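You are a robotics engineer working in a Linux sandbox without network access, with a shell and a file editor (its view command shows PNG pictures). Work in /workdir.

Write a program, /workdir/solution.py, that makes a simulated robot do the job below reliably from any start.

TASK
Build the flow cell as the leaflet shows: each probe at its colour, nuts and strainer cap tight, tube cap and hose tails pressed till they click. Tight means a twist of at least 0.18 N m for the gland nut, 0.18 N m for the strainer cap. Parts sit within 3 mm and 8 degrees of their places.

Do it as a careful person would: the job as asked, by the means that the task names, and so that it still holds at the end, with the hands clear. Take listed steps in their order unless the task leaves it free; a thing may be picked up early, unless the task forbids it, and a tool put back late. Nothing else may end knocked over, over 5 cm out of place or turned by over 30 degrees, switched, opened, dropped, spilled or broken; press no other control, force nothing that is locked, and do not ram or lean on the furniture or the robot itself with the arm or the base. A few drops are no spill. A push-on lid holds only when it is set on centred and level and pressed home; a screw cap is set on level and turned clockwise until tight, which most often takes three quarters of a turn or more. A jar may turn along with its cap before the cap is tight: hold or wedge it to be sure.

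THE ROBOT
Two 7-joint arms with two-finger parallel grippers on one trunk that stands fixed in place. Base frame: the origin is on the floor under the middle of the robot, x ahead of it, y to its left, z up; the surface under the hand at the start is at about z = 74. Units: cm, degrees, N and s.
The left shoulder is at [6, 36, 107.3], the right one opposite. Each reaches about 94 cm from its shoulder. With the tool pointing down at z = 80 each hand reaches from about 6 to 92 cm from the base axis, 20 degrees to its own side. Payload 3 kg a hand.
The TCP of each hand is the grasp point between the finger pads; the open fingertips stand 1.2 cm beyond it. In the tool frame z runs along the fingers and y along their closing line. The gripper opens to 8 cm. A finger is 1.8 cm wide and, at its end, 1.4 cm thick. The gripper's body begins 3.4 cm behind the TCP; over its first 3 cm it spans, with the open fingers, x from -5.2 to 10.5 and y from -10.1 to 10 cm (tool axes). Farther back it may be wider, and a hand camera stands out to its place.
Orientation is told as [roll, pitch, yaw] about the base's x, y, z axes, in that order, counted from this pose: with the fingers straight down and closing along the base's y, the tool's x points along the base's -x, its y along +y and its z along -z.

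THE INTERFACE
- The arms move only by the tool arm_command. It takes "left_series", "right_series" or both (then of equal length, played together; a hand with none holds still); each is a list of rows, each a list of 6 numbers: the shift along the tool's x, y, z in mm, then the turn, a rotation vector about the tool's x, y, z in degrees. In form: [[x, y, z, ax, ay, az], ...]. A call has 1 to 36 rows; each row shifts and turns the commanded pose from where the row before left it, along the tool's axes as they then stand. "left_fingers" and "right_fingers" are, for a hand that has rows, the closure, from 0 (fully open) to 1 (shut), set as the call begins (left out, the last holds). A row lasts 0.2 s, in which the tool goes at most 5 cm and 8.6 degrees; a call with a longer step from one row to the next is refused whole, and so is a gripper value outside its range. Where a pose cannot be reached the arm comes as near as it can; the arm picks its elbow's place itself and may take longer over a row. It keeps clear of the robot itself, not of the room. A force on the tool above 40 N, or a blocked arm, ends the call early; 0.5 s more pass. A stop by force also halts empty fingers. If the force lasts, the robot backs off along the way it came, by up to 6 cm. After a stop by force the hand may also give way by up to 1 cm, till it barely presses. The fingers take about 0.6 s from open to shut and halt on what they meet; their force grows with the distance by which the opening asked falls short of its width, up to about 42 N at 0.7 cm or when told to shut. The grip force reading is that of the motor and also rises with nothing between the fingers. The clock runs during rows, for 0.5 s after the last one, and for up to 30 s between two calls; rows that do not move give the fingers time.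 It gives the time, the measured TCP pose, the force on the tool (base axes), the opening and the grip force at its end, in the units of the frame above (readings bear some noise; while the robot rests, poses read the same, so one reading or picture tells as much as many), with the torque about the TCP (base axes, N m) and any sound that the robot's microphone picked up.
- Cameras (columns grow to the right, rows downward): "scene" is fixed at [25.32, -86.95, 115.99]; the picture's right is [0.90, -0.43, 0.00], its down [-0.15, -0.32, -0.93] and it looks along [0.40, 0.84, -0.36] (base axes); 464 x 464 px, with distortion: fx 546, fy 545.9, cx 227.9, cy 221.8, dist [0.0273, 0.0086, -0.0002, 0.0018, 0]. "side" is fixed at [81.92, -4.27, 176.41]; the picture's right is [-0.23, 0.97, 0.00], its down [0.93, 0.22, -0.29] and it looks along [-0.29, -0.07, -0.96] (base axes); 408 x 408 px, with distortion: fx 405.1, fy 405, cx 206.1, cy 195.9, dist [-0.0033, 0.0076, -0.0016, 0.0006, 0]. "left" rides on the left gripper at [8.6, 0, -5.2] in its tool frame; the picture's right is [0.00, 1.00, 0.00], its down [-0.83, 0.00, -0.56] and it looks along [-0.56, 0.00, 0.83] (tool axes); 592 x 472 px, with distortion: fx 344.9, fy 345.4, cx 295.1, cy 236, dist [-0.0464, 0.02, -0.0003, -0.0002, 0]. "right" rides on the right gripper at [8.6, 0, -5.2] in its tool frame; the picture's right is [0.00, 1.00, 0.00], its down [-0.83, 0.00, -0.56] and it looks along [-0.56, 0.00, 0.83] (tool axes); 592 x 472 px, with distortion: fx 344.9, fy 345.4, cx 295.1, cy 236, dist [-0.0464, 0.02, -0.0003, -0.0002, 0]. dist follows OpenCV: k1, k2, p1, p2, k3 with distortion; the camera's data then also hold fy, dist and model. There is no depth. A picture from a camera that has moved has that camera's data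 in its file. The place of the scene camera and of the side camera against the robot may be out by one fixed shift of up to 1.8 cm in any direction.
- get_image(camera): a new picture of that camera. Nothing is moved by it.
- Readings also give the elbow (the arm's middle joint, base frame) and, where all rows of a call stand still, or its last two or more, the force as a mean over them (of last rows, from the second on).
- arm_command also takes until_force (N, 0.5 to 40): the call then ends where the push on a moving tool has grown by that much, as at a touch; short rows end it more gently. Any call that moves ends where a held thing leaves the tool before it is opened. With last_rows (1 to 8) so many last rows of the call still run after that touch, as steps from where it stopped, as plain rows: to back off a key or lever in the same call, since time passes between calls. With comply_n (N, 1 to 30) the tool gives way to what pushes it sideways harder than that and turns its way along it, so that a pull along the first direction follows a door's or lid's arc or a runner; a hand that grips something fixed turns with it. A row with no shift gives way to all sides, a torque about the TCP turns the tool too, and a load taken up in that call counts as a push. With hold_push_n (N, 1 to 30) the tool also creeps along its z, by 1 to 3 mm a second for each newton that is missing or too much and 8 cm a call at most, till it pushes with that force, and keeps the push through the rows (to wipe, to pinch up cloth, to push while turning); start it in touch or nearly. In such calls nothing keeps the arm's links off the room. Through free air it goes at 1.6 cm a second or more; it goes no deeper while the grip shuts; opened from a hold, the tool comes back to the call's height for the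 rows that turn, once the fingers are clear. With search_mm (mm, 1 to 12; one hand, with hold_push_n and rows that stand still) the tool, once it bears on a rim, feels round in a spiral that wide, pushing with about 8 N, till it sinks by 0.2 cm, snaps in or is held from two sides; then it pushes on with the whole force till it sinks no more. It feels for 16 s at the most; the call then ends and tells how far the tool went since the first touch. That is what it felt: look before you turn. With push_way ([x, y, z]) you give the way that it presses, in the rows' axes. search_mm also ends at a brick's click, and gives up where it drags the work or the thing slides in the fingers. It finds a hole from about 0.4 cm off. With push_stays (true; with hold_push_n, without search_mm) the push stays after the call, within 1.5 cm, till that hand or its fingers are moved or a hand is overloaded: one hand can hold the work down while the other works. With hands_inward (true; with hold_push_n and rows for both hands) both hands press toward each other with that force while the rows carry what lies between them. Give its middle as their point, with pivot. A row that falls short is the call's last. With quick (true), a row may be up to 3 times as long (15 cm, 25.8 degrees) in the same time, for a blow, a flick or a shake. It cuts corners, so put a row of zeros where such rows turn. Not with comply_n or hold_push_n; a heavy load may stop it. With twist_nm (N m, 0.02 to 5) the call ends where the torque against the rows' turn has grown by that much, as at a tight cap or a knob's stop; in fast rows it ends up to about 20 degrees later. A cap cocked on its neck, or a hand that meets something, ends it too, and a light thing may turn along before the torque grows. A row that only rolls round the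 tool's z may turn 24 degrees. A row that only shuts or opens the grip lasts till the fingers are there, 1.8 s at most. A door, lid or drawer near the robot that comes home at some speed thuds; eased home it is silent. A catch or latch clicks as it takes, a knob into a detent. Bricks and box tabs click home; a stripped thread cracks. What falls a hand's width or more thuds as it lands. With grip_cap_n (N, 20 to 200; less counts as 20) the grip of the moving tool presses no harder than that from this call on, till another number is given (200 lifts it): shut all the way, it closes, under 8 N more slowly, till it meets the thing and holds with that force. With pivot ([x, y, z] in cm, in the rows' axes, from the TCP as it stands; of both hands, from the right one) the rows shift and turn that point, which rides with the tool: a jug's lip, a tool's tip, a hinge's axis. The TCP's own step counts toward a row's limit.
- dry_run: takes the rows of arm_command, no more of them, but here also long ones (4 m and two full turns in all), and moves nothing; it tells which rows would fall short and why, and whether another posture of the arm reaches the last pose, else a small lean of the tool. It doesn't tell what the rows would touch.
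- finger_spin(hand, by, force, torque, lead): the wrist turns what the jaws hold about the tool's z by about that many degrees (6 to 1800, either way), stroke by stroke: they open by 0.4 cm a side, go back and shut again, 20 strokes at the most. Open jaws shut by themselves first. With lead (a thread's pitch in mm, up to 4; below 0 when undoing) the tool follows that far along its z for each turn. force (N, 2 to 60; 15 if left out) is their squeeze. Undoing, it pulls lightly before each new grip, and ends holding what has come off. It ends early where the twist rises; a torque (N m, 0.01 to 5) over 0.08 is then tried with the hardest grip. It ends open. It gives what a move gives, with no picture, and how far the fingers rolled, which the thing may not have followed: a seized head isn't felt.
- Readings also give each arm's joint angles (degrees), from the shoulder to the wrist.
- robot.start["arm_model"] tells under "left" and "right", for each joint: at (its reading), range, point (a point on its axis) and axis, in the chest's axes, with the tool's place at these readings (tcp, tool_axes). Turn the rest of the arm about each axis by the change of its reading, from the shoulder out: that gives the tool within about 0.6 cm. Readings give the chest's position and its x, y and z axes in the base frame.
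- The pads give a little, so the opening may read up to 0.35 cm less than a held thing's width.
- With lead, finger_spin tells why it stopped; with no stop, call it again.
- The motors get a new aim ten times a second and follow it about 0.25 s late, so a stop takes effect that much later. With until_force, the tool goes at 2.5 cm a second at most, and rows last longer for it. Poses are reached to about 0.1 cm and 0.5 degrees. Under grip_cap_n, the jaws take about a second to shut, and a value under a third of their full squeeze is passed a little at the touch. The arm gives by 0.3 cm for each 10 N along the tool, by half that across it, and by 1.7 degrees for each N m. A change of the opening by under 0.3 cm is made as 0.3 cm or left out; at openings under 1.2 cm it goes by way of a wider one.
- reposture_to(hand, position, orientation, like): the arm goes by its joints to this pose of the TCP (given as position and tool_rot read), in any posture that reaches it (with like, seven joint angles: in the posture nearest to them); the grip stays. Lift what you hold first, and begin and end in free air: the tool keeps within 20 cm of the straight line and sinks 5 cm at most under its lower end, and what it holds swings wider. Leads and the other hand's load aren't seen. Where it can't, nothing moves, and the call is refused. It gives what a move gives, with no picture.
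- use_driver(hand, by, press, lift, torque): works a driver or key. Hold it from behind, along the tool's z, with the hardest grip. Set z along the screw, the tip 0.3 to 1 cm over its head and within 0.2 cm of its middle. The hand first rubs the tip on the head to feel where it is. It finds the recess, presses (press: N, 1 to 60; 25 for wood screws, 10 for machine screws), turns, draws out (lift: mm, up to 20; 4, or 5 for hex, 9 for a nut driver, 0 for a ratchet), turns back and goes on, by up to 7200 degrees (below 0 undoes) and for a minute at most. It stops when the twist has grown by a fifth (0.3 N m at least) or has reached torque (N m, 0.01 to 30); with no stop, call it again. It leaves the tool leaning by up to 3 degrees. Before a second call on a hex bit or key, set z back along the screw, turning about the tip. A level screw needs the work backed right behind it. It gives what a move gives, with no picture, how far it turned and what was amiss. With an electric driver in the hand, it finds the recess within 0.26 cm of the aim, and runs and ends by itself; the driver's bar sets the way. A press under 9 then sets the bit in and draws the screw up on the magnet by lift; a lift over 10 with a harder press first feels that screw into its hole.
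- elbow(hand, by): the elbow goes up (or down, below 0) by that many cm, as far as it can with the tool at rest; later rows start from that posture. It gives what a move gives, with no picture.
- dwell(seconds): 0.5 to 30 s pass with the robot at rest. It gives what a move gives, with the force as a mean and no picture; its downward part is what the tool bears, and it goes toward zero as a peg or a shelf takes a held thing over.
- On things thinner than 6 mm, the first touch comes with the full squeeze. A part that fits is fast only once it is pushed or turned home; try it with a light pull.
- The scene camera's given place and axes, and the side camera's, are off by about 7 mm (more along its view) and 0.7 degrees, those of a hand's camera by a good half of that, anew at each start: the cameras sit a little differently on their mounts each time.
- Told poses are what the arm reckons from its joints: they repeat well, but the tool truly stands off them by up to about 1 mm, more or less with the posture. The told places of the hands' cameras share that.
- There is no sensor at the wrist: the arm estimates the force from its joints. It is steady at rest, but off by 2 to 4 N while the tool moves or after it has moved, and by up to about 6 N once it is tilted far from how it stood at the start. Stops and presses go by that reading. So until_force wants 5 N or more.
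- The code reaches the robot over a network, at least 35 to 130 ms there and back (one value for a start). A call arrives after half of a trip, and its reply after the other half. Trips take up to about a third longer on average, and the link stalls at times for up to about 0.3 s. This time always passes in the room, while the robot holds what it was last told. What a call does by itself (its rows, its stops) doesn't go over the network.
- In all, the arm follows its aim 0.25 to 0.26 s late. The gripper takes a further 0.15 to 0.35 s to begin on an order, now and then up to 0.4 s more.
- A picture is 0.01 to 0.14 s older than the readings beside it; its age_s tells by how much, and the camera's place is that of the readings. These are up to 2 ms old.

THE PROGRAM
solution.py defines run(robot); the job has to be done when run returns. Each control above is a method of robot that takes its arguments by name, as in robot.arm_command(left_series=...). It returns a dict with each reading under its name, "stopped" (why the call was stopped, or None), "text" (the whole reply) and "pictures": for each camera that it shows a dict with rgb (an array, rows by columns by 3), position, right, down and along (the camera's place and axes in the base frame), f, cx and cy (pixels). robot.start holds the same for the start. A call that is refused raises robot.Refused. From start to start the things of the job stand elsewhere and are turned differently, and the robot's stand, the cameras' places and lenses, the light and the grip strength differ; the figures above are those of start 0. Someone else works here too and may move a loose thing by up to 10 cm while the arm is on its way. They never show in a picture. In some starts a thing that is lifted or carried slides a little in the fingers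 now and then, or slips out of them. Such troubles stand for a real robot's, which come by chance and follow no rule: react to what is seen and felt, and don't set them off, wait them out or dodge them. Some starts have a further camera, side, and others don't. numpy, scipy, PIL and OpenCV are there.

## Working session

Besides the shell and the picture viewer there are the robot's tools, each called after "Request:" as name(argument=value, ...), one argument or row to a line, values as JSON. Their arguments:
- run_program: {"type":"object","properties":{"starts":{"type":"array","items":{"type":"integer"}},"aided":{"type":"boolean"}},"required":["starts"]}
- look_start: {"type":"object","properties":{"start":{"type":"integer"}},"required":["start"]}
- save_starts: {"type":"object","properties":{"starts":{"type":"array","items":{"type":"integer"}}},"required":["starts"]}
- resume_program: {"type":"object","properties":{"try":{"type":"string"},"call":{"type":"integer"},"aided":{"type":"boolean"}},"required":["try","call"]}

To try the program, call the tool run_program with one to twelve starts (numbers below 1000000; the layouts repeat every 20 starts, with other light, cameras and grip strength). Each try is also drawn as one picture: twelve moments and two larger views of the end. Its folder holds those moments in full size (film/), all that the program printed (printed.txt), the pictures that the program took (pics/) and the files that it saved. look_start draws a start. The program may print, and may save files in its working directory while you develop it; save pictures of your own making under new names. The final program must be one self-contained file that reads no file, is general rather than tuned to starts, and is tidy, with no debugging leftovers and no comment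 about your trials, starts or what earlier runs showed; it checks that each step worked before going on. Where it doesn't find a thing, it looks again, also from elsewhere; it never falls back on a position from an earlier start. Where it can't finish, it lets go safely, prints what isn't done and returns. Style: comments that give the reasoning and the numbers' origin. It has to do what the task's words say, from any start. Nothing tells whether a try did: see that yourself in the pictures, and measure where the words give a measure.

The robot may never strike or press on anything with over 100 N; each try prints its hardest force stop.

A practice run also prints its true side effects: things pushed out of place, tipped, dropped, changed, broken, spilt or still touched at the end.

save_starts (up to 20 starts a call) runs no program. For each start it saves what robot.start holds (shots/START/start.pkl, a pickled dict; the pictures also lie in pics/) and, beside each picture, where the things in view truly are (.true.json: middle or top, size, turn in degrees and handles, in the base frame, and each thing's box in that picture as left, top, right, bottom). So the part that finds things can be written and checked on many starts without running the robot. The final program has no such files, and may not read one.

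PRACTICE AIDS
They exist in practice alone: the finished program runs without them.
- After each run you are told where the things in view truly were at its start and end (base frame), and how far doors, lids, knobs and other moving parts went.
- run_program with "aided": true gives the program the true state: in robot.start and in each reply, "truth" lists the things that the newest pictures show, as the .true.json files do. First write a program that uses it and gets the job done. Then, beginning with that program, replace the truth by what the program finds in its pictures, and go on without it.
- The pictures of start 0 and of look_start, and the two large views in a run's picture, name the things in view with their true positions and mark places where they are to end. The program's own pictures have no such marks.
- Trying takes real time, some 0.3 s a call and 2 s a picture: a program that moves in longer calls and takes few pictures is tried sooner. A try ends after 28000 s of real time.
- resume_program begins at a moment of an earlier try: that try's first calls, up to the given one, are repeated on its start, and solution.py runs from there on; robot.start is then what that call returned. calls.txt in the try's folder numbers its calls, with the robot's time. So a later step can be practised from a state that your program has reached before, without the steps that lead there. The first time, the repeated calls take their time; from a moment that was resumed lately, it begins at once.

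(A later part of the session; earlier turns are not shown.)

```bash
cd /workdir && wc -l src/*.py && cat dev/build.sh && cat src/80_job.py
```

```text
    99 src/10_head.py
   319 src/20_view.py
   142 src/30_bench.py
   327 src/40_parts.py
    89 src/45_close.py
   107 src/50_map.py
   318 src/60_arm.py
   356 src/70_plan.py
   479 src/80_job.py
  2236 total
#!/bin/bash
cd /workdir; cat src/*.py > solution.py; [ -n "$1" ] && cat dev/$1.py >> solution.py; python3 -m py_compile solution.py && wc -l solution.py
# ------------------------------------------------------------------ the job

# Each arm's first pictures: the place (for the left arm), the distance, the yaw and the lean.
SURVEY = (((62, 42), 36, 0, 12), ((64, 36), 32, -75, 15), ((62, 20), 36, 0, 12), ((70, 2), 38, -15, 0))
# Its pictures of the block: the distance, the yaw, the lean and the fingers' opening.
CALIBRATION = ((26, 0, 10, 8), (24, -90, 10, 4), (20, -45, 5, 2))
# Where a lost part is looked for; the pictures of neighbouring places overlap.
SEARCH = grid((50, 70), (-50, -25, 0, 25, 50), [TABLE])
# The TCP's height for turning: the tips are on the nut, and the palm is 0.3 above the probes.
TURNING = 82.25
PITCH = 0.15


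class Lost(Exception):
    """Something that the job needs is nowhere to be seen."""


class Job:
    """Each step is chosen from what is known then, so after a mishap the work simply goes on from there."""

    def __init__(self, robot):
        readings = dict(robot.start)
        self.robot, self.arms = robot, [Arm(robot, name, readings) for name in SIDE]
        self.arm = self.arms[0]      # the one at work; the other is parked
        self.bench, self.seats = Bench(), []
        self.doubts = []             # places where something may have moved
        self.misses = []             # parts that were not found or not caught where they were seen
        self.shifts = Counter()      # how often parts were moved out of the way for each seat
        self.block_moved = False

    def planner(self, seat=None):
        return Planner(self.arms, self.bench, seat)

    def use(self, arm):
        for other in self.arms:
            if other is not arm:
                other.park(self.bench.obstacles())
        self.arm = arm
        return arm

    def reach(self, arm, tool, **options):
        """Brings a hand to a pose, and lets it settle there."""
        self.use(arm).travel(tool, self.bench.obstacles(), still=2, **options)

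    def look_from(self, arm, tool, **options):
        self.reach(arm, tool, **options)
        return arm.look()

    def looks_at(self, place, distance, count, leans=(12,)):
        arm, tools = self.planner().viewpoints(place, distance, count, leans)
        for tool in tools:
            view = self.look_from(arm, tool)
            yield view.without([arm.held.carried(view.tool)] if arm.held else [])

    # ............................................................. looking

    def survey(self, swivel):
        """Finds everything and calibrates both cameras; another swivel gives other viewpoints."""
        bench, wide, close, fits = self.bench, {}, {}, {}

        def look(arm, place, distance, yaw, lean, gap=8):
            tool = arm.within_reach(viewpoint(place, distance, arm.side * (yaw - swivel), lean))
            return self.look_from(arm, arm.lifted(tool, bench.obstacles()), gap=gap)

        for arm in self.arms:
            wide[arm] = [look(arm, (x, arm.side * y, TABLE + 1), *how) for (x, y), *how in SURVEY]
        middle = [view for arm in self.arms for view in wide[arm][2:]]
        bench.leaflet = flat(*find_leaflet(middle).values)
        guess = spot_block([middle[:2], middle[2:]])
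        for arm in reversed(self.arms):
            close[arm] = [look(arm, (*guess[:2], BAR[1][2]), *how) for how in CALIBRATION]
            mount, fit = calibrate(close[arm], guess)
            if fit.share < 0.75:
                mount, fit = calibrate(close[arm], find_block(close[arm]).values)
            if fit.share < 0.65 or norm(fit.values[:2] - guess[:2]) > 8:
                raise Failed(f"the {arm.name} camera does not see the block clearly where it was spotted")
            arm.mount, fits[arm] = mount, fit
        blocks = np.array([flat(*fit.values[:4]) for fit in fits.values()])
        if norm(blocks[0, :2, 3] - blocks[1, :2, 3]) > 0.8 or angle_between(*blocks[:, :3, 0]) > 3:
            raise Failed("the two cameras disagree on where the block is")
        agreed = blocks[:, :3, 3].mean(0) * (1, 1, 0)
        bench.block = flat(*agreed[:2], bearing(blocks[:, :3, 0].mean(0)))
        for arm, block in zip(fits, blocks):
            change = agreed - block[:3, 3]
            arm.offset, arm.aim = arm.offset + change, shifted(arm.aim, change)
            for view in wide[arm] + close[arm]:
                view.tool = shifted(view.tool, change)
                view.set_mount(arm.mount)
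        bench.leaflet = flat(*find_leaflet(middle).values)
        bench.trays = {arm.name: flat(*find_tray(wide[arm][:3], arm.name).values) for arm in self.arms}
        self.seats = leaflet_steps(label_colours(close[self.arm], bench.block))
        self.take_stock([view for views in wide.values() for view in views])

    def missing(self):
        """The parts that are still needed and whose place is not known."""
        known = self.bench.loose + [arm.held for arm in self.arms if arm.held]
        return (Counter(seat.kind for seat in self.seats if seat not in self.bench.fitted)
                - Counter(part.kind for part in known))

    def times_missed(self, part):
        return sum(miss.kind is part.kind and norm(miss.middle - part.middle) < 0.7 for miss in self.misses)

    def take_stock(self, views):
        """Brings the list of loose parts up to date, as far as these pictures show them."""
        before, doubtful = self.bench.loose, []
        loose = self.bench.loose = []
        for part in before:
            near = showing(views, part.middle)
            again = relocate(near, part, self.bench.floor_at) if len(near) > 1 else part
            (loose if again else doubtful).append(again or part)
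        # What was missed three times is something else that looks like a part.
        lookalikes = [part for part in self.misses if self.times_missed(part) > 2]
        for on_block in (False, True):
            loose += find_parts(views, self.missing(), self.bench, loose + lookalikes, on_block)
        # A part that shows neither here nor elsewhere may merely be hidden.
        for part in doubtful:
            if self.missing()[part.kind]:
                loose.append(part)

    def review(self, place):
        place = np.clip(place, (44, -58, TABLE + 1), (74, 58, TABLE + 1))
        self.take_stock(list(self.looks_at(place, 28, 3)))

    def search(self, kinds):
        """Looks all over the bench, from near the hand outward, until no part of these kinds is missing."""
        for place in sorted(SEARCH, key=lambda place: norm(place - self.arm.aim[:3, 3])):
            if not any(self.missing()[kind] for kind in kinds):
                return
            self.review(place)

    def find_block_again(self):
        views = list(self.looks_at(self.bench.block[:3, 3] + TABLE * Z, 36, 2))
        fit = find_block(views)
        if fit.share < 0.45:
            raise Failed("the block is not to be seen")
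        self.bench.move_block(flat(*fit.values))
        self.block_moved = False

    def register(self, view, seat):
        """Measures the seat in the very picture that guides the hand, so that the camera's errors cancel."""
        bench = self.bench
        block, fit = refit_block([view.without(bench.fitted.values())], bench.block, PORTS[seat.port][0])
        if fit.share < 0.4:
            self.block_moved = True
            raise Failed(f"only {fit.share:.0%} of the block's edges are where they were")
        bench.move_block(block)

    def seen_in(self, view, seat, depth):
        """The part that a picture shows in a seat, or up to depth above it."""
        self.register(view, seat)
        if seat.kind is NUT:
            # From 5 up, the probe stands out of the nut and hides its bore.
            view = view.without([replace(self.bench.fitted[seat.mate], sunk=5.0)])
        return find_in_port([view], seat.expected(self.bench), depth)

    def inspect(self, seat):
        """Looks whether the part that was let go at a seat is in it."""
        kind, bench = seat.kind, self.bench
        middle = seat.expected(bench).middle
        if kind is FLOAT:
            # It shows only from straight above, through the tube's mouth.
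            views, depth = self.looks_at(middle, 19, 2, (28.5,)), 0
        else:
            views, depth = self.looks_at(middle, 19, 2), seat.entry - seat.home
            if norm((self.arm.aim[:3, 3] - middle)[:2]) < 3:
                views = chain([self.arm.look()], views)
        part = None
        for view in views:
            part = self.seen_in(view, seat, depth) or part
            # The task allows 0.3; a thread or a catch takes a part in from somewhat higher.
            limit = seat.let_go + 0.4 if seat.finish else seat.home + 0.3
            if part and (kind is FLOAT or part.at(0)[2] < limit):
                bench.fitted[seat] = part if seat.finish else seat.settled(part)
                seat.visited, seat.done = False, not seat.finish
                return
        seat.visited = False
        if part:
            bench.loose.append(part)
            raise Failed(f"it stands {part.at(0)[2] - seat.home:.1f} cm too high")
        raise Failed("it is not to be seen in its place", near=middle)

    # ............................................................ handling

    def choose_and_fetch(self, seat):
        """Takes up a part for the seat, or first one that is in the way or about to be shut in."""
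        planner = self.planner(seat)
        parts = [part for part in self.bench.loose if part.kind is seat.kind]
        move = planner.fetching(parts, self.arms)
        if self.shifts[seat] < 4:
            for other in planner.shut_in(self.seats) if move.arm else planner.blockers(parts):
                aside = self.planner().fetching([other], self.arms)
                if aside.arm:
                    self.shifts[seat] += 1
                    return self.fetch(aside, None)
        if not move.arm:
            raise Failed(f"there is no room to take the {seat.kind.name}", near=parts[0].middle)
        self.fetch(move, seat)

    def fetch(self, move, seat):
        arm, seen, bench = move.arm, move.part, self.bench
        yaw = yaw_and_lean(move.tool)[0]
        views = []
        if seen.lying:
            # Seen along its length alone, its slope cannot be told.
            side = min((arm.lifted(viewpoint(seen.middle, 18, yaw + way, 12), bench.obstacles())
                        for way in (-70, 70)), key=arm.strain)
            views += [self.look_from(arm, side)] if arm.strain(side) < np.inf else []
        views.append(self.look_from(arm, raised(move.tool, 5), gap=move.gap))
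        # A part that was found again just where the close look had missed it is believed.
        part = relocate(views, seen, bench.floor_at) or (seen if self.times_missed(seen) else None)
        bench.forget(seen)
        if part is None:
            self.misses.append(seen)
            raise Failed(f"the {seen.kind.name} is no longer where it was", near=seen.middle)
        bench.loose.append(part)
        move = self.planner(seat).fetching([part], [arm], (yaw, yaw - 8, yaw + 8))
        if not move.arm:
            raise Failed(f"the {part.kind.name} cannot be taken from this side")
        self.reach(arm, raised(move.tool, 3.5), gap=move.gap)
        bench.forget(part)
        try:
            if arm.lower(move.tool, 0.5, 10) > 0.35:
                raise Failed(f"the hand met something on its way down to the {part.kind.name}")
            off = moved(inverse(arm.pose), move.tool[:3, 3])
            arm.grip(move.held.carried(frame(off * (1, 0, 1))))
        except Failed as trouble:
            self.misses.append(part)
            raise Failed(str(trouble), near=part.middle) from None
        arm.go(raised(arm.aim, 2.5), arm.lifted(raised(arm.aim, 2.5), bench.obstacles()), step=2.5)

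    def deliver(self, arm, seat):
        """Takes the part in a hand one step on: into its seat, to the other hand, or onto the bench."""
        arm.go(arm.lifted(arm.aim, self.bench.obstacles()), still=1)
        arm.held = refit_held(arm.look(), arm.held)
        # After two setbacks the part may not be held as the picture suggests; a new grasp settles that.
        wanted = arm.held.kind is seat.kind and arm.setbacks < 2
        move = self.planner(seat if wanted else None).onward(arm, arm.held)
        if move.arm is arm:
            self.insert(move, seat)
        elif move.arm:
            self.hand_over(arm, move)
        else:
            self.put_down(arm)

    def put_down(self, arm):
        seat = next(seat for seat in self.seats if seat.kind is arm.held.kind and not seat.done)
        move = self.planner(seat).setting_down(arm, arm.held)
        if not move.arm:
            raise Failed(f"there is no room to put the {arm.held.kind.name} down")
        self.reach(arm, raised(move.tool, 2))
        arm.lower(raised(move.tool, -0.4), 0.2, 6)
        arm.release(move.gap)
        self.bench.loose.append(move.part)
        arm.go(raised(arm.aim, 3), step=1.5)

    def hand_over(self, giver, move):
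        taker, new = move.arm, move.held
        yaw, lean = yaw_and_lean(move.tool)
        view = self.look_from(giver, meeting_pose(giver, -2 * lean))
        giver.held = refit_held(view, move.part)
        top = new.kind.length
        if norm(giver.held.at(top) - move.part.at(top)) > 0.35:
            return     # it has slid, so the handover is planned anew
        part = giver.held.carried(view.tool)

        def taking(back):
            return carrying(new, top, part.at(top), yaw, lean) @ frame(-back * Z)

        self.arm = taker
        taker.travel(taking(12), self.bench.obstacles(), gap=move.gap)
        try:
            taker.go(taking(3.5), step=2.5, still=2)
            # The taker's own camera measures the end that stands out of the giver's fingers.
            end = replace(part, sunk=new.kind.tips - 0.3)
            end = refit([taker.look()], end, (0.15, 0.15, 0.15, 2, 2), (8, 5, 3, 2), top)
            part = replace(end, sunk=-1.0) if end.fit.share > 0.4 else part
            if taker.lower(taking(0), 0.4) > 0.3:
                raise Failed("the hands met too early")
            held = part.carried(inverse(taker.pose))
            taker.grip(held.placed(along(held.at(0) * (1, 0, 1), held.axis * (1, 0, 1))))
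            giver.release(giver.gap + 1.5)
        finally:
            empty = taker if giver.held else giver
            empty.go(empty.aim @ frame(-9 * Z), step=2)
            self.arm = giver if giver.held else taker
        self.use(taker)

    def line_up(self, move, seat):
        """Brings a held part just over its opening, by sight; gives the move that is left."""
        arm, yaw = move.arm, yaw_and_lean(move.tool)[0]
        arm.held = move.held

        def over(rise):
            return shifted(move.tool, seat.place(self.bench, seat.entry + rise) - moved(move.tool, move.held.at(0)))

        for attempt, rise in enumerate((2.5, 0.45, 0.45, 0.45)):
            if attempt > 1:
                arm.go(over(1.2))     # the joints stick: a small step sideways alone is not followed
            view = self.look_from(arm, over(rise), **({"until_force": 12} if attempt else {}))
            arm.held = refit_held(view, arm.held)
            view = view.without([arm.held.carried(view.tool)])
            self.register(view, seat)
            if seat.mate and attempt == 0:
                # A part in a port has some play, and it is its mouth that counts.
                mate = self.bench.fitted[seat.mate]
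                mate = refit([view], mate, (0.06, 0.06, 0.05, 1, 1), (6, 4, 3, 2), mate.sunk)
                if mate.fit.share > 0.35:
                    self.bench.fitted[seat.mate] = seat.mate.settled(mate)
            move = self.planner(seat).seating(arm, arm.held, [yaw])
            if not move.arm:
                raise Failed("it has shifted in the fingers")
            miss = inverse(view.tool) @ over(rise)
            if attempt and norm((over(rise) - view.tool)[:2, 3]) < 0.07 and angle_between(miss[:3, 2], Z) < 1.5:
                break
        return move

    def insert(self, move, seat):
        move = self.line_up(move, seat)
        arm = move.arm
        seat.visited, arm.heard = True, ""
        # It aims 0.15 too deep, so that the part is felt to bear. A stop 0.3 early is a rim.
        for force in (8, 10, 13):
            if arm.lower(raised(move.tool, -0.15), 0.25, force) < 0.45:
                break
            # Feeling about would only drag a probe's seal along.
            if seat.kind not in PROBES.values():
                arm.feel_in()
        else:
            seat.visited = False
            raise Failed(f"it sticks {(arm.aim - move.tool)[2, 3]:.1f} cm short of its seat")
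        seat.felt = True
        if seat.finish == "click" and moved(move.tool, move.held.at(0))[2] < seat.let_go + 0.05:
            arm.press()
        arm.release(move.gap)
        if seat.finish == "click" and arm.clicked:
            self.bench.fitted[seat], seat.visited, seat.done = seat.expected(self.bench), False, True
        arm.go(raised(arm.aim, 5), step=2.5, still=1)

    def press_home(self, seat):
        """Presses a part that has not clicked yet with the shut fingertips."""
        move = self.planner(seat).pressing()
        if move.arm:
            arm = move.arm
            self.register(self.look_from(arm, raised(move.tool, 4), gap=0, grip_cap_n=20), seat)
            self.reach(arm, raised(move.tool, 1))
            arm.heard = ""
            arm.lower(raised(move.tool, -0.8), 0.2)
            arm.press()
            arm.go(raised(arm.aim, 4), step=2.5, still=1)
            seat.done = arm.clicked
        if not seat.done:
            raise Failed("it did not click")

    def tighten(self, seat):
        """Turns a nut or cap clockwise, stroke by stroke, until two strokes in a row meet a firm twist.

        The stop is set to 0.5 N m, as the torque reading wanders by 0.2; that is well over the 0.18
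        asked for. Fingers that slip before it still twist harder than 0.18, so the turning also
        ends after 1800 degrees: the thread is three turns long. The picture then has the last word.
        """
        arm, low, high = self.planner(seat).turning(TURNING)
        if not arm:
            raise Failed("there is no room to turn it")
        kind, bench = seat.kind, self.bench
        gap = 2 * kind.radius + 1.1

        def start(rise):
            return frame(replace(seat, mate=None).place(bench, TURNING + rise), tool_axes(high, 0))

        self.register(self.look_from(arm, start(4), gap=gap), seat)
        self.reach(arm, start(2))
        if arm.lower(start(0.15), 0.4, 10) > 0.35:
            raise Failed("the hand met something on its way down to it")
        turned = stops = 0
        while True:
            arm.grip(top_hold(kind, 0, kind.length - 0.8))
            try:
                before = arm.unwrapped_yaw(arm.pose)
                # The stop comes late in fast rows, so they slow down toward the thread's end.
                stopped = arm.roll(high - low, 24 if turned < 500 and not stops else 12, PITCH, twist_nm=0.5)
                stroke = before - arm.unwrapped_yaw(arm.pose)
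            finally:
                arm.release(gap)
            turned += stroke
            stops = (stops + 1 if stroke < 70 else 1) if stopped else 0
            if stops == 2 or turned > 1800:
                break
            arm.roll(-stroke)
            arm.go(start(0.15 if turned < 500 else 0.05), still=1)
        arm.go(raised(arm.aim, 5), step=2.5, still=2)
        part = self.seen_in(arm.look(), seat, 1.0)
        if part is None or part.at(0)[2] > seat.home + 0.25:
            raise Failed(f"it is not seen to be down after {turned:.0f} degrees")
        bench.fitted[seat], seat.done = seat.settled(part), True

    # .......................................................... the sequence

    def advance(self, seat):
        """One step toward finishing a seat."""
        holders = [arm for arm in self.arms if arm.held]
        if self.block_moved:
            self.find_block_again()
        elif holders:
            self.deliver(self.use(holders[0]), seat)
        elif seat in self.bench.fitted:
            try:
                (self.tighten if seat.finish == "turn" else self.press_home)(seat)
            finally:
                if not seat.done:
                    del self.bench.fitted[seat]
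                    seat.visited = True
        elif seat.visited:
            self.inspect(seat)
        elif self.doubts:
            self.review(self.doubts.pop())
        elif any(part.kind is seat.kind for part in self.bench.loose):
            self.choose_and_fetch(seat)
        else:
            self.recover_lost(seat)

    def recover_lost(self, seat):
        count = self.missing()[seat.kind]
        self.search([seat.kind])
        if self.missing()[seat.kind] < count:
            return
        if seat.felt:
            print(f"{seat} was felt to go in and is nowhere else, but no picture confirms it.")
            self.bench.fitted[seat], seat.done = seat.expected(self.bench), not seat.finish
        elif self.misses:
            self.misses.clear()
        else:
            raise Lost(f"no {seat.kind.name} is to be seen on the bench")

    def attempt(self, what, step, *arguments):
        """Runs a step. If it fails, notes how and where, and gives False."""
        try:
            step(*arguments)
            return True
        except (Failed, self.robot.Refused) as trouble:
            print(f"{what}: {trouble}")
            for arm in self.arms:
                arm.aim = arm.pose
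            self.arm.mishaps.append(self.arm.aim)
            self.arm.setbacks += 1
            if getattr(trouble, "near", None) is not None:
                self.doubts.append(np.array(trouble.near))
            return False

    def build(self):
        if not any(self.attempt("Survey", self.survey, swivel) for swivel in (0, 15, 30)):
            raise Lost("the block is not to be seen clearly")
        # A part whose place is unknown could be knocked over.
        self.attempt("Search", self.search, KINDS)
        for seat in self.seats:
            for _ in range(45):     # a seat takes 3 to 5 steps, and a mishap as many again
                self.attempt(f"At {seat}", self.advance, seat)
                if seat.done:
                    break
            else:
                raise Lost(f"{seat} could not be finished")

    def stand_back(self):
        for arm in self.arms:
            for _ in range(3):
                if arm.held:
                    self.attempt("Letting go", self.put_down, arm)
        for arm in sorted(self.arms, key=lambda arm: arm is not self.arm):
            self.attempt("Parking", arm.park, self.bench.obstacles())


def run(robot):
    job = Job(robot)
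    try:
        job.build()
    except Lost as reason:
        print(f"Stopping: {reason}.")
    job.stand_back()
    undone = [str(seat) for seat in job.seats if not seat.done] if job.seats else ["everything"]
    print("Not done: " + "; ".join(undone) if undone else "The flow cell is built.")
```

```bash
cd /workdir && cat src/10_head.py src/20_view.py
```

```text
"""Builds the flow cell in the order of its leaflet.

All lengths are cm. A pose is a 4 x 4 matrix. The hand cameras find the things
by fitting outlines of their known shapes to edges in the pictures; a height
map of the bench tells which grasps are free; touch finishes each insertion.
The sizes of the parts, the block and the hand were measured from pictures.
"""
from collections import Counter
from copy import copy
from dataclasses import dataclass, field, replace
from functools import lru_cache, partial
from itertools import chain, groupby, permutations, product

import cv2
import numpy as np
from scipy.spatial.transform import Rotation

TABLE = 74.0
X, Y, Z = np.eye(3)
SIDE = {"left": 1, "right": -1}
FINGERS_DOWN = np.diag([-1.0, 1.0, -1.0])


class Failed(Exception):
    """A step did not work. The message says what was seen or felt; near is where a part may now be."""

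    def __init__(self, message, near=None):
        super().__init__(message)
        self.near = near


# ---------------------------------------------------------------- geometry

def norm(v):
    return float(np.linalg.norm(v))


def unit(v):
    v = np.asarray(v, float)
    return v / np.maximum(np.linalg.norm(v, axis=-1, keepdims=True), 1e-9)


def turn(axis, degrees=1.0):
    return Rotation.from_rotvec(np.multiply(axis, degrees), degrees=True).as_matrix()


def frame(place=(0, 0, 0), axes=np.eye(3)):
    pose = np.eye(4)
    pose[:3, :3], pose[:3, 3] = axes, place
    return pose


def flat(x, y, yaw, z=0.0):
    return frame((x, y, z), turn(Z, yaw))


def shifted(pose, by):
    return frame(pose[:3, 3] + by, pose[:3, :3])


def raised(pose, by):
    return shifted(pose, by * Z)


def inverse(pose):
    return frame(-pose[:3, :3].T @ pose[:3, 3], pose[:3, :3].T)


def moved(pose, points):
    return np.asarray(points, float) @ pose[:3, :3].T + pose[:3, 3]


def along(foot, axis):
    """The pose of a round part: its z runs from the foot up its axis."""
    axis = unit(axis)
    across = unit(np.cross(Z if abs(axis[2]) < 0.7 else Y, axis))
    return frame(foot, np.column_stack([across, np.cross(axis, across), axis]))


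def angle_between(a, b):
    return float(np.degrees(np.arccos(np.clip(unit(a) @ unit(b), -1, 1))))


def bearing(v):
    return float(np.degrees(np.arctan2(v[1], v[0])))


def wrapped(degrees):
    return (degrees + 180) % 360 - 180


def grid(*ranges):
    return np.stack(np.meshgrid(*ranges, indexing="ij"), -1).reshape(-1, len(ranges))


def spaced(low, high, step):
    return np.linspace(low, high, int(round((high - low) / step)) + 1)


# ------------------------------------------------------ pictures and edges

# An edge is looked for in a weighted sum of the channels, its "mark". The colours' weights
# add up to zero, so they are blind to shadows and to grey things.
MARKS = {
    "light": np.ones(3) / 3, "dark": -np.ones(3) / 3, "either": np.ones(3) / 3,
    "orange": unit((0.79, -0.22, -0.57)), "red": unit((0.82, -0.41, -0.41)),
    "yellow": unit((0.55, 0.25, -0.80)), "brass": unit((0.63, 0.13, -0.76)),
    "green": unit((-0.62, 0.77, -0.15)), "blue": unit((-0.62, -0.15, 0.77)),
    "purple": unit((-0.09, -0.66, 0.75)), "cyan": unit((-0.78, 0.18, 0.60)),
}
# An edge that may be either lighter or darker is found by chance more often.
WORTH = {"either": 0.4}
# The usual strength of each colour, as a share of the brightness.
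SATURATION = {"orange": 0.95, "red": 1.0, "yellow": 0.84, "brass": 0.66, "green": 0.54,
              "blue": 0.8, "purple": 0.5, "cyan": 0.12}
# The hand camera in the tool frame, as told; Arm.mount holds the true place.
TOLD_MOUNT = frame((8.656, 0, -5.237), np.array(
    [[0, 1, 0], [-0.82694, 0, -0.56230], [-0.56230, 0, 0.82694]]).T)
# Corners of a finger in the tool frame; y counts from the pad's face.
FINGER_HULL = np.array([(x, y, z) for x in (-1.0, 1.0) for y, z in (
    (0.0, 1.1), (1.45, 1.1), (0.0, -0.9), (1.2, -3.4), (3.0, -3.4))])


class View:
    """One picture of a hand camera, with the lens and the colour cast taken out."""

    def __init__(self, picture, mount, gap, offset=0.0):
        self.focal = np.array([picture["f"], picture["fy"]], np.float32)
        self.centre = np.array([picture["cx"], picture["cy"]], np.float32)
        lens = np.array([[picture["f"], 0, picture["cx"]],
                         [0, picture["fy"], picture["cy"]], [0, 0, 1]])
        self.size = picture["rgb"].shape[1::-1]
        maps = cv2.initUndistortRectifyMap(
            lens, np.array(picture["dist"]), None, lens, self.size, cv2.CV_32FC1)
        rgb = cv2.remap(picture["rgb"].astype(np.float32), *maps, cv2.INTER_CUBIC,
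                        borderMode=cv2.BORDER_REPLICATE)
        # Most of any picture is grey bench, so its median colour is the cast.
        coarse = cv2.resize(rgb, None, fx=0.125, fy=0.125, interpolation=cv2.INTER_AREA) + 1
        coarse = coarse[coarse.mean(2) >= np.median(coarse.mean(2))]
        self.rgb = rgb / np.median(coarse / coarse.mean(1, keepdims=True), axis=0)
        self.soft = cv2.GaussianBlur(self.rgb, (0, 0), 0.7)
        self.light = cv2.GaussianBlur(self.rgb.mean(2), (0, 0), 3)
        self.grain = np.diff(self.soft[::7], axis=1).reshape(-1, 3)
        axes = np.column_stack([picture["right"], picture["down"], picture["along"]])
        told = frame(np.add(picture["position"], offset), Rotation.from_matrix(axes).as_matrix())
        self.tool, self.gap, self.slopes, self.tints = told @ inverse(TOLD_MOUNT), gap, {}, {}
        self.set_mount(mount)

    def set_mount(self, mount):
        self.mount, self.pose = mount, self.tool @ mount
        self.eye, self.to_camera = self.pose[:3, 3], inverse(self.pose)
        self.scale = 0.85 * self.focal[0] / max(self.eye[2] - TABLE, 10)   # pixels a cm, roughly
        self.free = np.zeros(self.size[::-1], np.uint8)
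        self.free[4:-4, 4:-4] = 1
        for side in (1, -1):
            finger = (FINGER_HULL + Y * self.gap / 2) * (1, side, 1)
            self.paint(self.free, moved(self.tool, finger), 0)
        self.slopes.clear()

    def lens(self, in_camera):
        return in_camera[..., :2] / np.maximum(in_camera[..., 2:], 0.5) * self.focal + self.centre

    def project(self, points):
        return self.lens(moved(self.to_camera, points))

    def paint(self, image, corners, value):
        """Fills the picture of a convex body, as far as it is before the camera."""
        hull = cv2.convexHull(np.clip(self.project(corners), -2e4, 2e4).round().astype(np.int32))
        cv2.fillConvexPoly(image, hull, value)

    def without(self, parts):
        """The same picture with these parts masked."""
        view = copy(self)
        view.free, view.slopes = self.free.copy(), {}
        for part in parts:
            self.paint(view.free, part.skin(None, 0.12), 0)
        return view

    def at_height(self, pixel, z):
        ray = self.pose[:3, :3] @ np.append((pixel - self.centre) / self.focal, 1)
        return self.eye + ray * (z - self.eye[2]) / min(ray[2], -0.05)

    @staticmethod
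    def sample(image, pixels, how=cv2.INTER_LINEAR):
        flat_pixels = np.float32(pixels).reshape(-1, pixels.shape[-2], 2)
        values = cv2.remap(image, flat_pixels, None, how)
        return values.reshape(pixels.shape[:-1] + image.shape[2:])

    def sees(self, points):
        return self.sample(self.free, self.project(points), cv2.INTER_NEAREST) > 0

    def colour(self, points):
        """The median colour at those of the points that are in view, or None."""
        points = points[self.sees(points)]
        if len(points) < 3:
            return None
        return np.median(self.sample(self.soft, self.project(points)), axis=0)

    def tinted(self, mark):
        """1 where a pixel has this colour, -1 where it has not, and 0 where glare, shade or a finger may hide it."""
        if mark not in self.tints:
            light, amount = self.soft.mean(2), self.soft @ np.float32(MARKS[mark])
            has = ((amount > 0.4 * SATURATION[mark] * (light + 6))
                   & (amount > 0.9 * np.linalg.norm(self.soft - light[..., None], axis=2)))
            self.tints[mark] = np.where(has, 1, -1 * ((self.soft.max(2) < 225) & (light > 22))).astype(np.int8)
        return np.where(self.free, self.tints[mark], self.tints[mark] > 0)

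    def faint(self, mark, light):
        """The slope (levels a pixel) from which an edge counts: above shading and grain."""
        return 0.03 * SATURATION.get(mark, 1) * light + 1.5 * np.median(abs(self.grain @ MARKS[mark]))

    def slope(self, mark, blur):
        """The mark's gradient, squashed so that every clear edge has length 1, and the mask."""
        if (mark, blur) not in self.slopes:
            self.slopes = dict(list(self.slopes.items())[-2:])     # each takes 3 MB, so few are kept
            image = cv2.GaussianBlur(self.rgb @ np.float32(MARKS[mark]), (0, 0), blur)
            slope = np.dstack(np.gradient(image)[::-1])
            size = np.sqrt((slope ** 2).sum(2) + self.faint(mark, self.light) ** 2)
            self.slopes[mark, blur] = np.float32(np.dstack([slope * (self.free / size)[..., None], self.free]))
        return self.slopes[mark, blur]

    def nearest_edges(self, pixels, normals, mark, span):
        """Offset along each normal to the best edge within span pixels, and its clearness."""
        steps = np.arange(-span - 1, span + 1.01, 0.5)
        line = pixels[:, None] + steps[:, None] * normals[:, None]
        aside = (normals[:, ::-1] * (1, -1))[:, None]
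        profile = sum(self.sample(self.soft, line + k * aside) for k in (-1, 0, 1)) @ MARKS[mark] / 3
        rise, steps = profile[:, 2:] - profile[:, :-2], steps[1:-1]
        if mark == "either":
            rise = abs(rise)
        before, here, after = rise[:, :-2], rise[:, 1:-1], rise[:, 2:]
        faint = self.faint(mark, self.sample(self.light, pixels))[:, None] + 0.01
        clear = np.where((here > before) & (here >= after) & (here > 0),
                         here ** 2 / (here ** 2 + faint ** 2), 0)
        pick = np.arange(len(pixels)), np.argmax(
            clear * np.sqrt(abs(here)) * np.exp(-0.5 * (steps[1:-1] / span) ** 2), axis=1)
        bend = np.minimum(before[pick] - 2 * here[pick] + after[pick], -1e-6)
        offset = steps[1:-1][pick[1]] + np.clip(0.25 * (before - after)[pick] / bend, -0.5, 0.5)
        return offset, clear[pick]


# An outline is a function of the eye's place in a thing's own frame. It gives a list of
# (mark, points, normals); each normal stands on the plane through the eye and the edge
# and points to the side where the mark is higher.

def edge_normals(eye, points, tangents, brighter):
    normals = unit(np.cross(tangents, points - eye))
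    return normals * np.where((normals * brighter).sum(1) < 0, -1, 1)[:, None]


def straight(start, end, brighter, step=0.5):
    """Points, tangents and bright sides along a line, short of its corners."""
    start, end = np.array(start, float), np.array(end, float)
    count = max(2, int(norm(end - start) / step))
    points = start + (np.arange(count) + 1)[:, None] / (count + 1) * (end - start)
    return points, np.tile(end - start, (count, 1)), np.tile(np.array(brighter, float), (count, 1))


def rectangle(centre, half_x, half_y, inside, step=0.5):
    """The sides of a level rectangle; inside is 1 for a bright one and -1 for a dark one."""
    sides = []
    for out, run in ((half_x * X, half_y * Y), (half_y * Y, half_x * X)):
        sides += [straight(centre + k * out - run, centre + k * out + run, -k * inside * out, step)
                  for k in (1, -1)]
    return sides


def ring(centre, radius, inside, step=0.25):
    angles = np.linspace(0, 2 * np.pi, max(12, int(2 * np.pi * radius / step)), endpoint=False)
    out = np.column_stack([np.cos(angles), np.sin(angles), 0 * angles])
    return centre + radius * out, np.cross(Z, out), -inside * out


def rims(heights, radius):
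    return np.vstack([ring(height * Z, radius, 1, 0.2)[0] for height in heights])


def joined(pieces):
    return tuple(np.vstack(part) for part in zip(*pieces))


def box_entry(eye, points, low, high):
    """How far toward each point (1 = there) the sight line enters the box; inf if never."""
    way = np.where(abs(points - eye) < 1e-9, 1e-9, points - eye)
    a, b = (np.array(low) - eye) / way, (np.array(high) - eye) / way
    entry, leave = np.minimum(a, b).max(1), np.maximum(a, b).min(1)
    return np.where(entry < leave, entry, np.inf)


def drum_entry(eye, points, low, high, radius):
    """The same for a cylinder round the z axis."""
    way = np.where(abs(points - eye) < 1e-9, 1e-9, points - eye)
    square = (way[:, :2] ** 2).sum(1)
    middle = -(way[:, :2] @ eye[:2]) / square
    half = middle ** 2 - (eye[:2] @ eye[:2] - radius ** 2) / square
    root = np.sqrt(np.maximum(half, 0))
    a, b = (low - eye[2]) / way[:, 2], (high - eye[2]) / way[:, 2]
    entry = np.maximum(middle - root, np.minimum(a, b))
    leave = np.minimum(middle + root, np.maximum(a, b))
    return np.where((entry < leave) & (leave > 0), entry, np.inf)


def traced(outline, in_camera):
    """An outline as the camera has it: (mark, points, normals in the picture)."""
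    return [(mark, points, unit((normals @ in_camera[:3, :3].T)[:, :2]))
            for mark, points, normals in outline(inverse(in_camera)[:3, 3]) if len(points)]


def sweep(views, outline, pose, shifts, blur):
    """Edge agreement of a thing at each of the shifts from its pose; blur is in cm."""
    score = np.zeros(len(shifts))
    for view in views:
        in_camera = view.to_camera @ pose
        distance = norm(view.eye - (*pose[:2, 3], max(pose[2, 3], TABLE)))
        width = np.clip(round(2 * blur * view.focal[0] / distance) / 2, 1.5, 5)
        steps = np.float32(shifts @ view.pose[:3, :3])[:, None]
        for mark, points, normals in traced(outline, in_camera):
            pixels = view.lens(np.float32(moved(in_camera, points)) + steps)
            slope = view.sample(view.slope(mark, width), pixels, cv2.INTER_NEAREST)
            agree = np.einsum("ijk,jk->ij", slope[..., :2], np.float32(normals))
            # A point in view that finds no edge counts against the place.
            agree = abs(agree) - 0.15 * slope[..., 2] if mark == "either" else agree
            score += WORTH.get(mark, 1.0) * (agree - 0.2 * slope[..., 2]).sum(1)
    return score


@dataclass
class Fit:
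    values: np.ndarray
    found: float      # edge points that lie on an edge of the picture
    seen: float       # edge points that should

    @property
    def share(self):
        return self.found / max(self.seen, 1)

    @property
    def evidence(self):
        """Found points speak for a pose, missing ones against it."""
        return self.found - 0.4 * self.seen


def fit_edges(sights, start, leeway, spans):
    """Gauss-Newton fit of outlines to edges, searching less widely in each round.

    A sight is (view, outline, pose in the camera as a function of the values, masked);
    leeway is how far each value is expected to be from its start. Two more unknowns take
    up the pixels by which blur makes bright areas grow and coloured ones shrink.
    """
    count = len(start)
    start, leeway = np.append(start, (0.0, -0.3)), np.append(leeway, (0.2, 0.2))
    values = start.copy()
    for span in spans:
        slopes, offsets, clears, worths = [], [], [], []
        for view, outline, pose_of, masked in sights:
            poses = [pose_of(values[:count] + nudge) for nudge in (0, *1e-3 * np.eye(count))]
            for mark, points, normals in traced(outline, poses[0]):
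                pixels = view.lens(np.array([moved(pose, points) for pose in poses]))
                keep = view.sample(view.free, pixels[0], cv2.INTER_NEAREST) >= masked
                if not keep.any():
                    continue
                pixels, normals = pixels[:, keep], normals[keep]
                grow = np.array({"light": (1, 0), "dark": (-1, 0), "either": (0, 0)}.get(mark, (0, 1)))
                offset, clear = view.nearest_edges(
                    pixels[0] - (grow @ values[count:]) * normals, normals, mark, span)
                slope = ((pixels[1:] - pixels[0]) * normals).sum(2).T / 1e-3
                slopes.append(np.column_stack([slope, np.tile(-grow, (len(slope), 1))]))
                offsets.append(offset)
                clears.append(clear)
                worths.append(np.full(len(clear), WORTH.get(mark, 1.0)))
        if not slopes:
            return Fit(values[:count], 0, 0)
        slope, offset, worth = np.vstack(slopes), np.hstack(offsets), np.hstack(worths)
        clear = worth * np.hstack(clears)
        step, scatter = 0 * values, max(0.5, span / 4)
        for _ in range(5):
            # Cauchy weights; neighbouring points err alike, so four count as one.
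            weight = clear / (scatter ** 2 + (offset - slope @ step) ** 2) / 4
            step = np.linalg.solve(slope.T * weight @ slope + np.diag(leeway ** -2.0),
                                   slope.T @ (weight * offset) + (start - values) / leeway ** 2)
        values += step
    return Fit(values[:count], float(clear @ np.exp(-0.5 * (offset - slope @ step) ** 2)), worth.sum())


def fit_pose(views, outline, pose_of, start, leeway, spans):
    """Fits a thing whose pose in the base frame is a function of the values."""
    return fit_edges([(view, outline, lambda v, c=view.to_camera: c @ pose_of(v), True)
                      for view in views], start, leeway, spans)


def peaks(scores, places, count, apart):
    """Indices of the best scores whose places lie apart."""
    scores, picked = np.array(scores), []
    while len(picked) < count and np.isfinite(scores.max()):
        picked.append(scores.argmax())
        scores[np.linalg.norm(places - places[picked[-1]], axis=1) < apart] = -np.inf
    return picked


def search_bench(views, outline, xs, ys, yaws):
    """The fit (x, y, yaw) of an outline somewhere within these bounds.

    A coarse pass over the whole range gives a few likely places; each is then tried finely.
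    """
    def likely(xs, ys, yaws, blur, count):
        middle = np.array([np.mean(xs), np.mean(ys), 0])
        places = grid(xs, ys, [0])
        scores = np.array([sweep(views, outline, flat(*middle[:2], yaw), places - middle, blur)
                           for yaw in yaws])
        return [(*places[k, :2], yaws[scores[:, k].argmax()]) for k in peaks(scores.max(0), places, count, 2)]

    near = spaced(-1.8, 1.8, 0.15)
    fine = [likely(x + near, y + near, yaw + spaced(-3, 3, 1), 0.14, 1)[0]
            for x, y, yaw in likely(spaced(*xs, 0.6), spaced(*ys, 0.6), spaced(*yaws, 3), 0.33, 6)]
    return max((fit_pose(views, outline, lambda v: flat(*v), place, (0.5, 0.5, 2), (4, 3, 2))
                for place in fine), key=lambda fit: fit.evidence)
```

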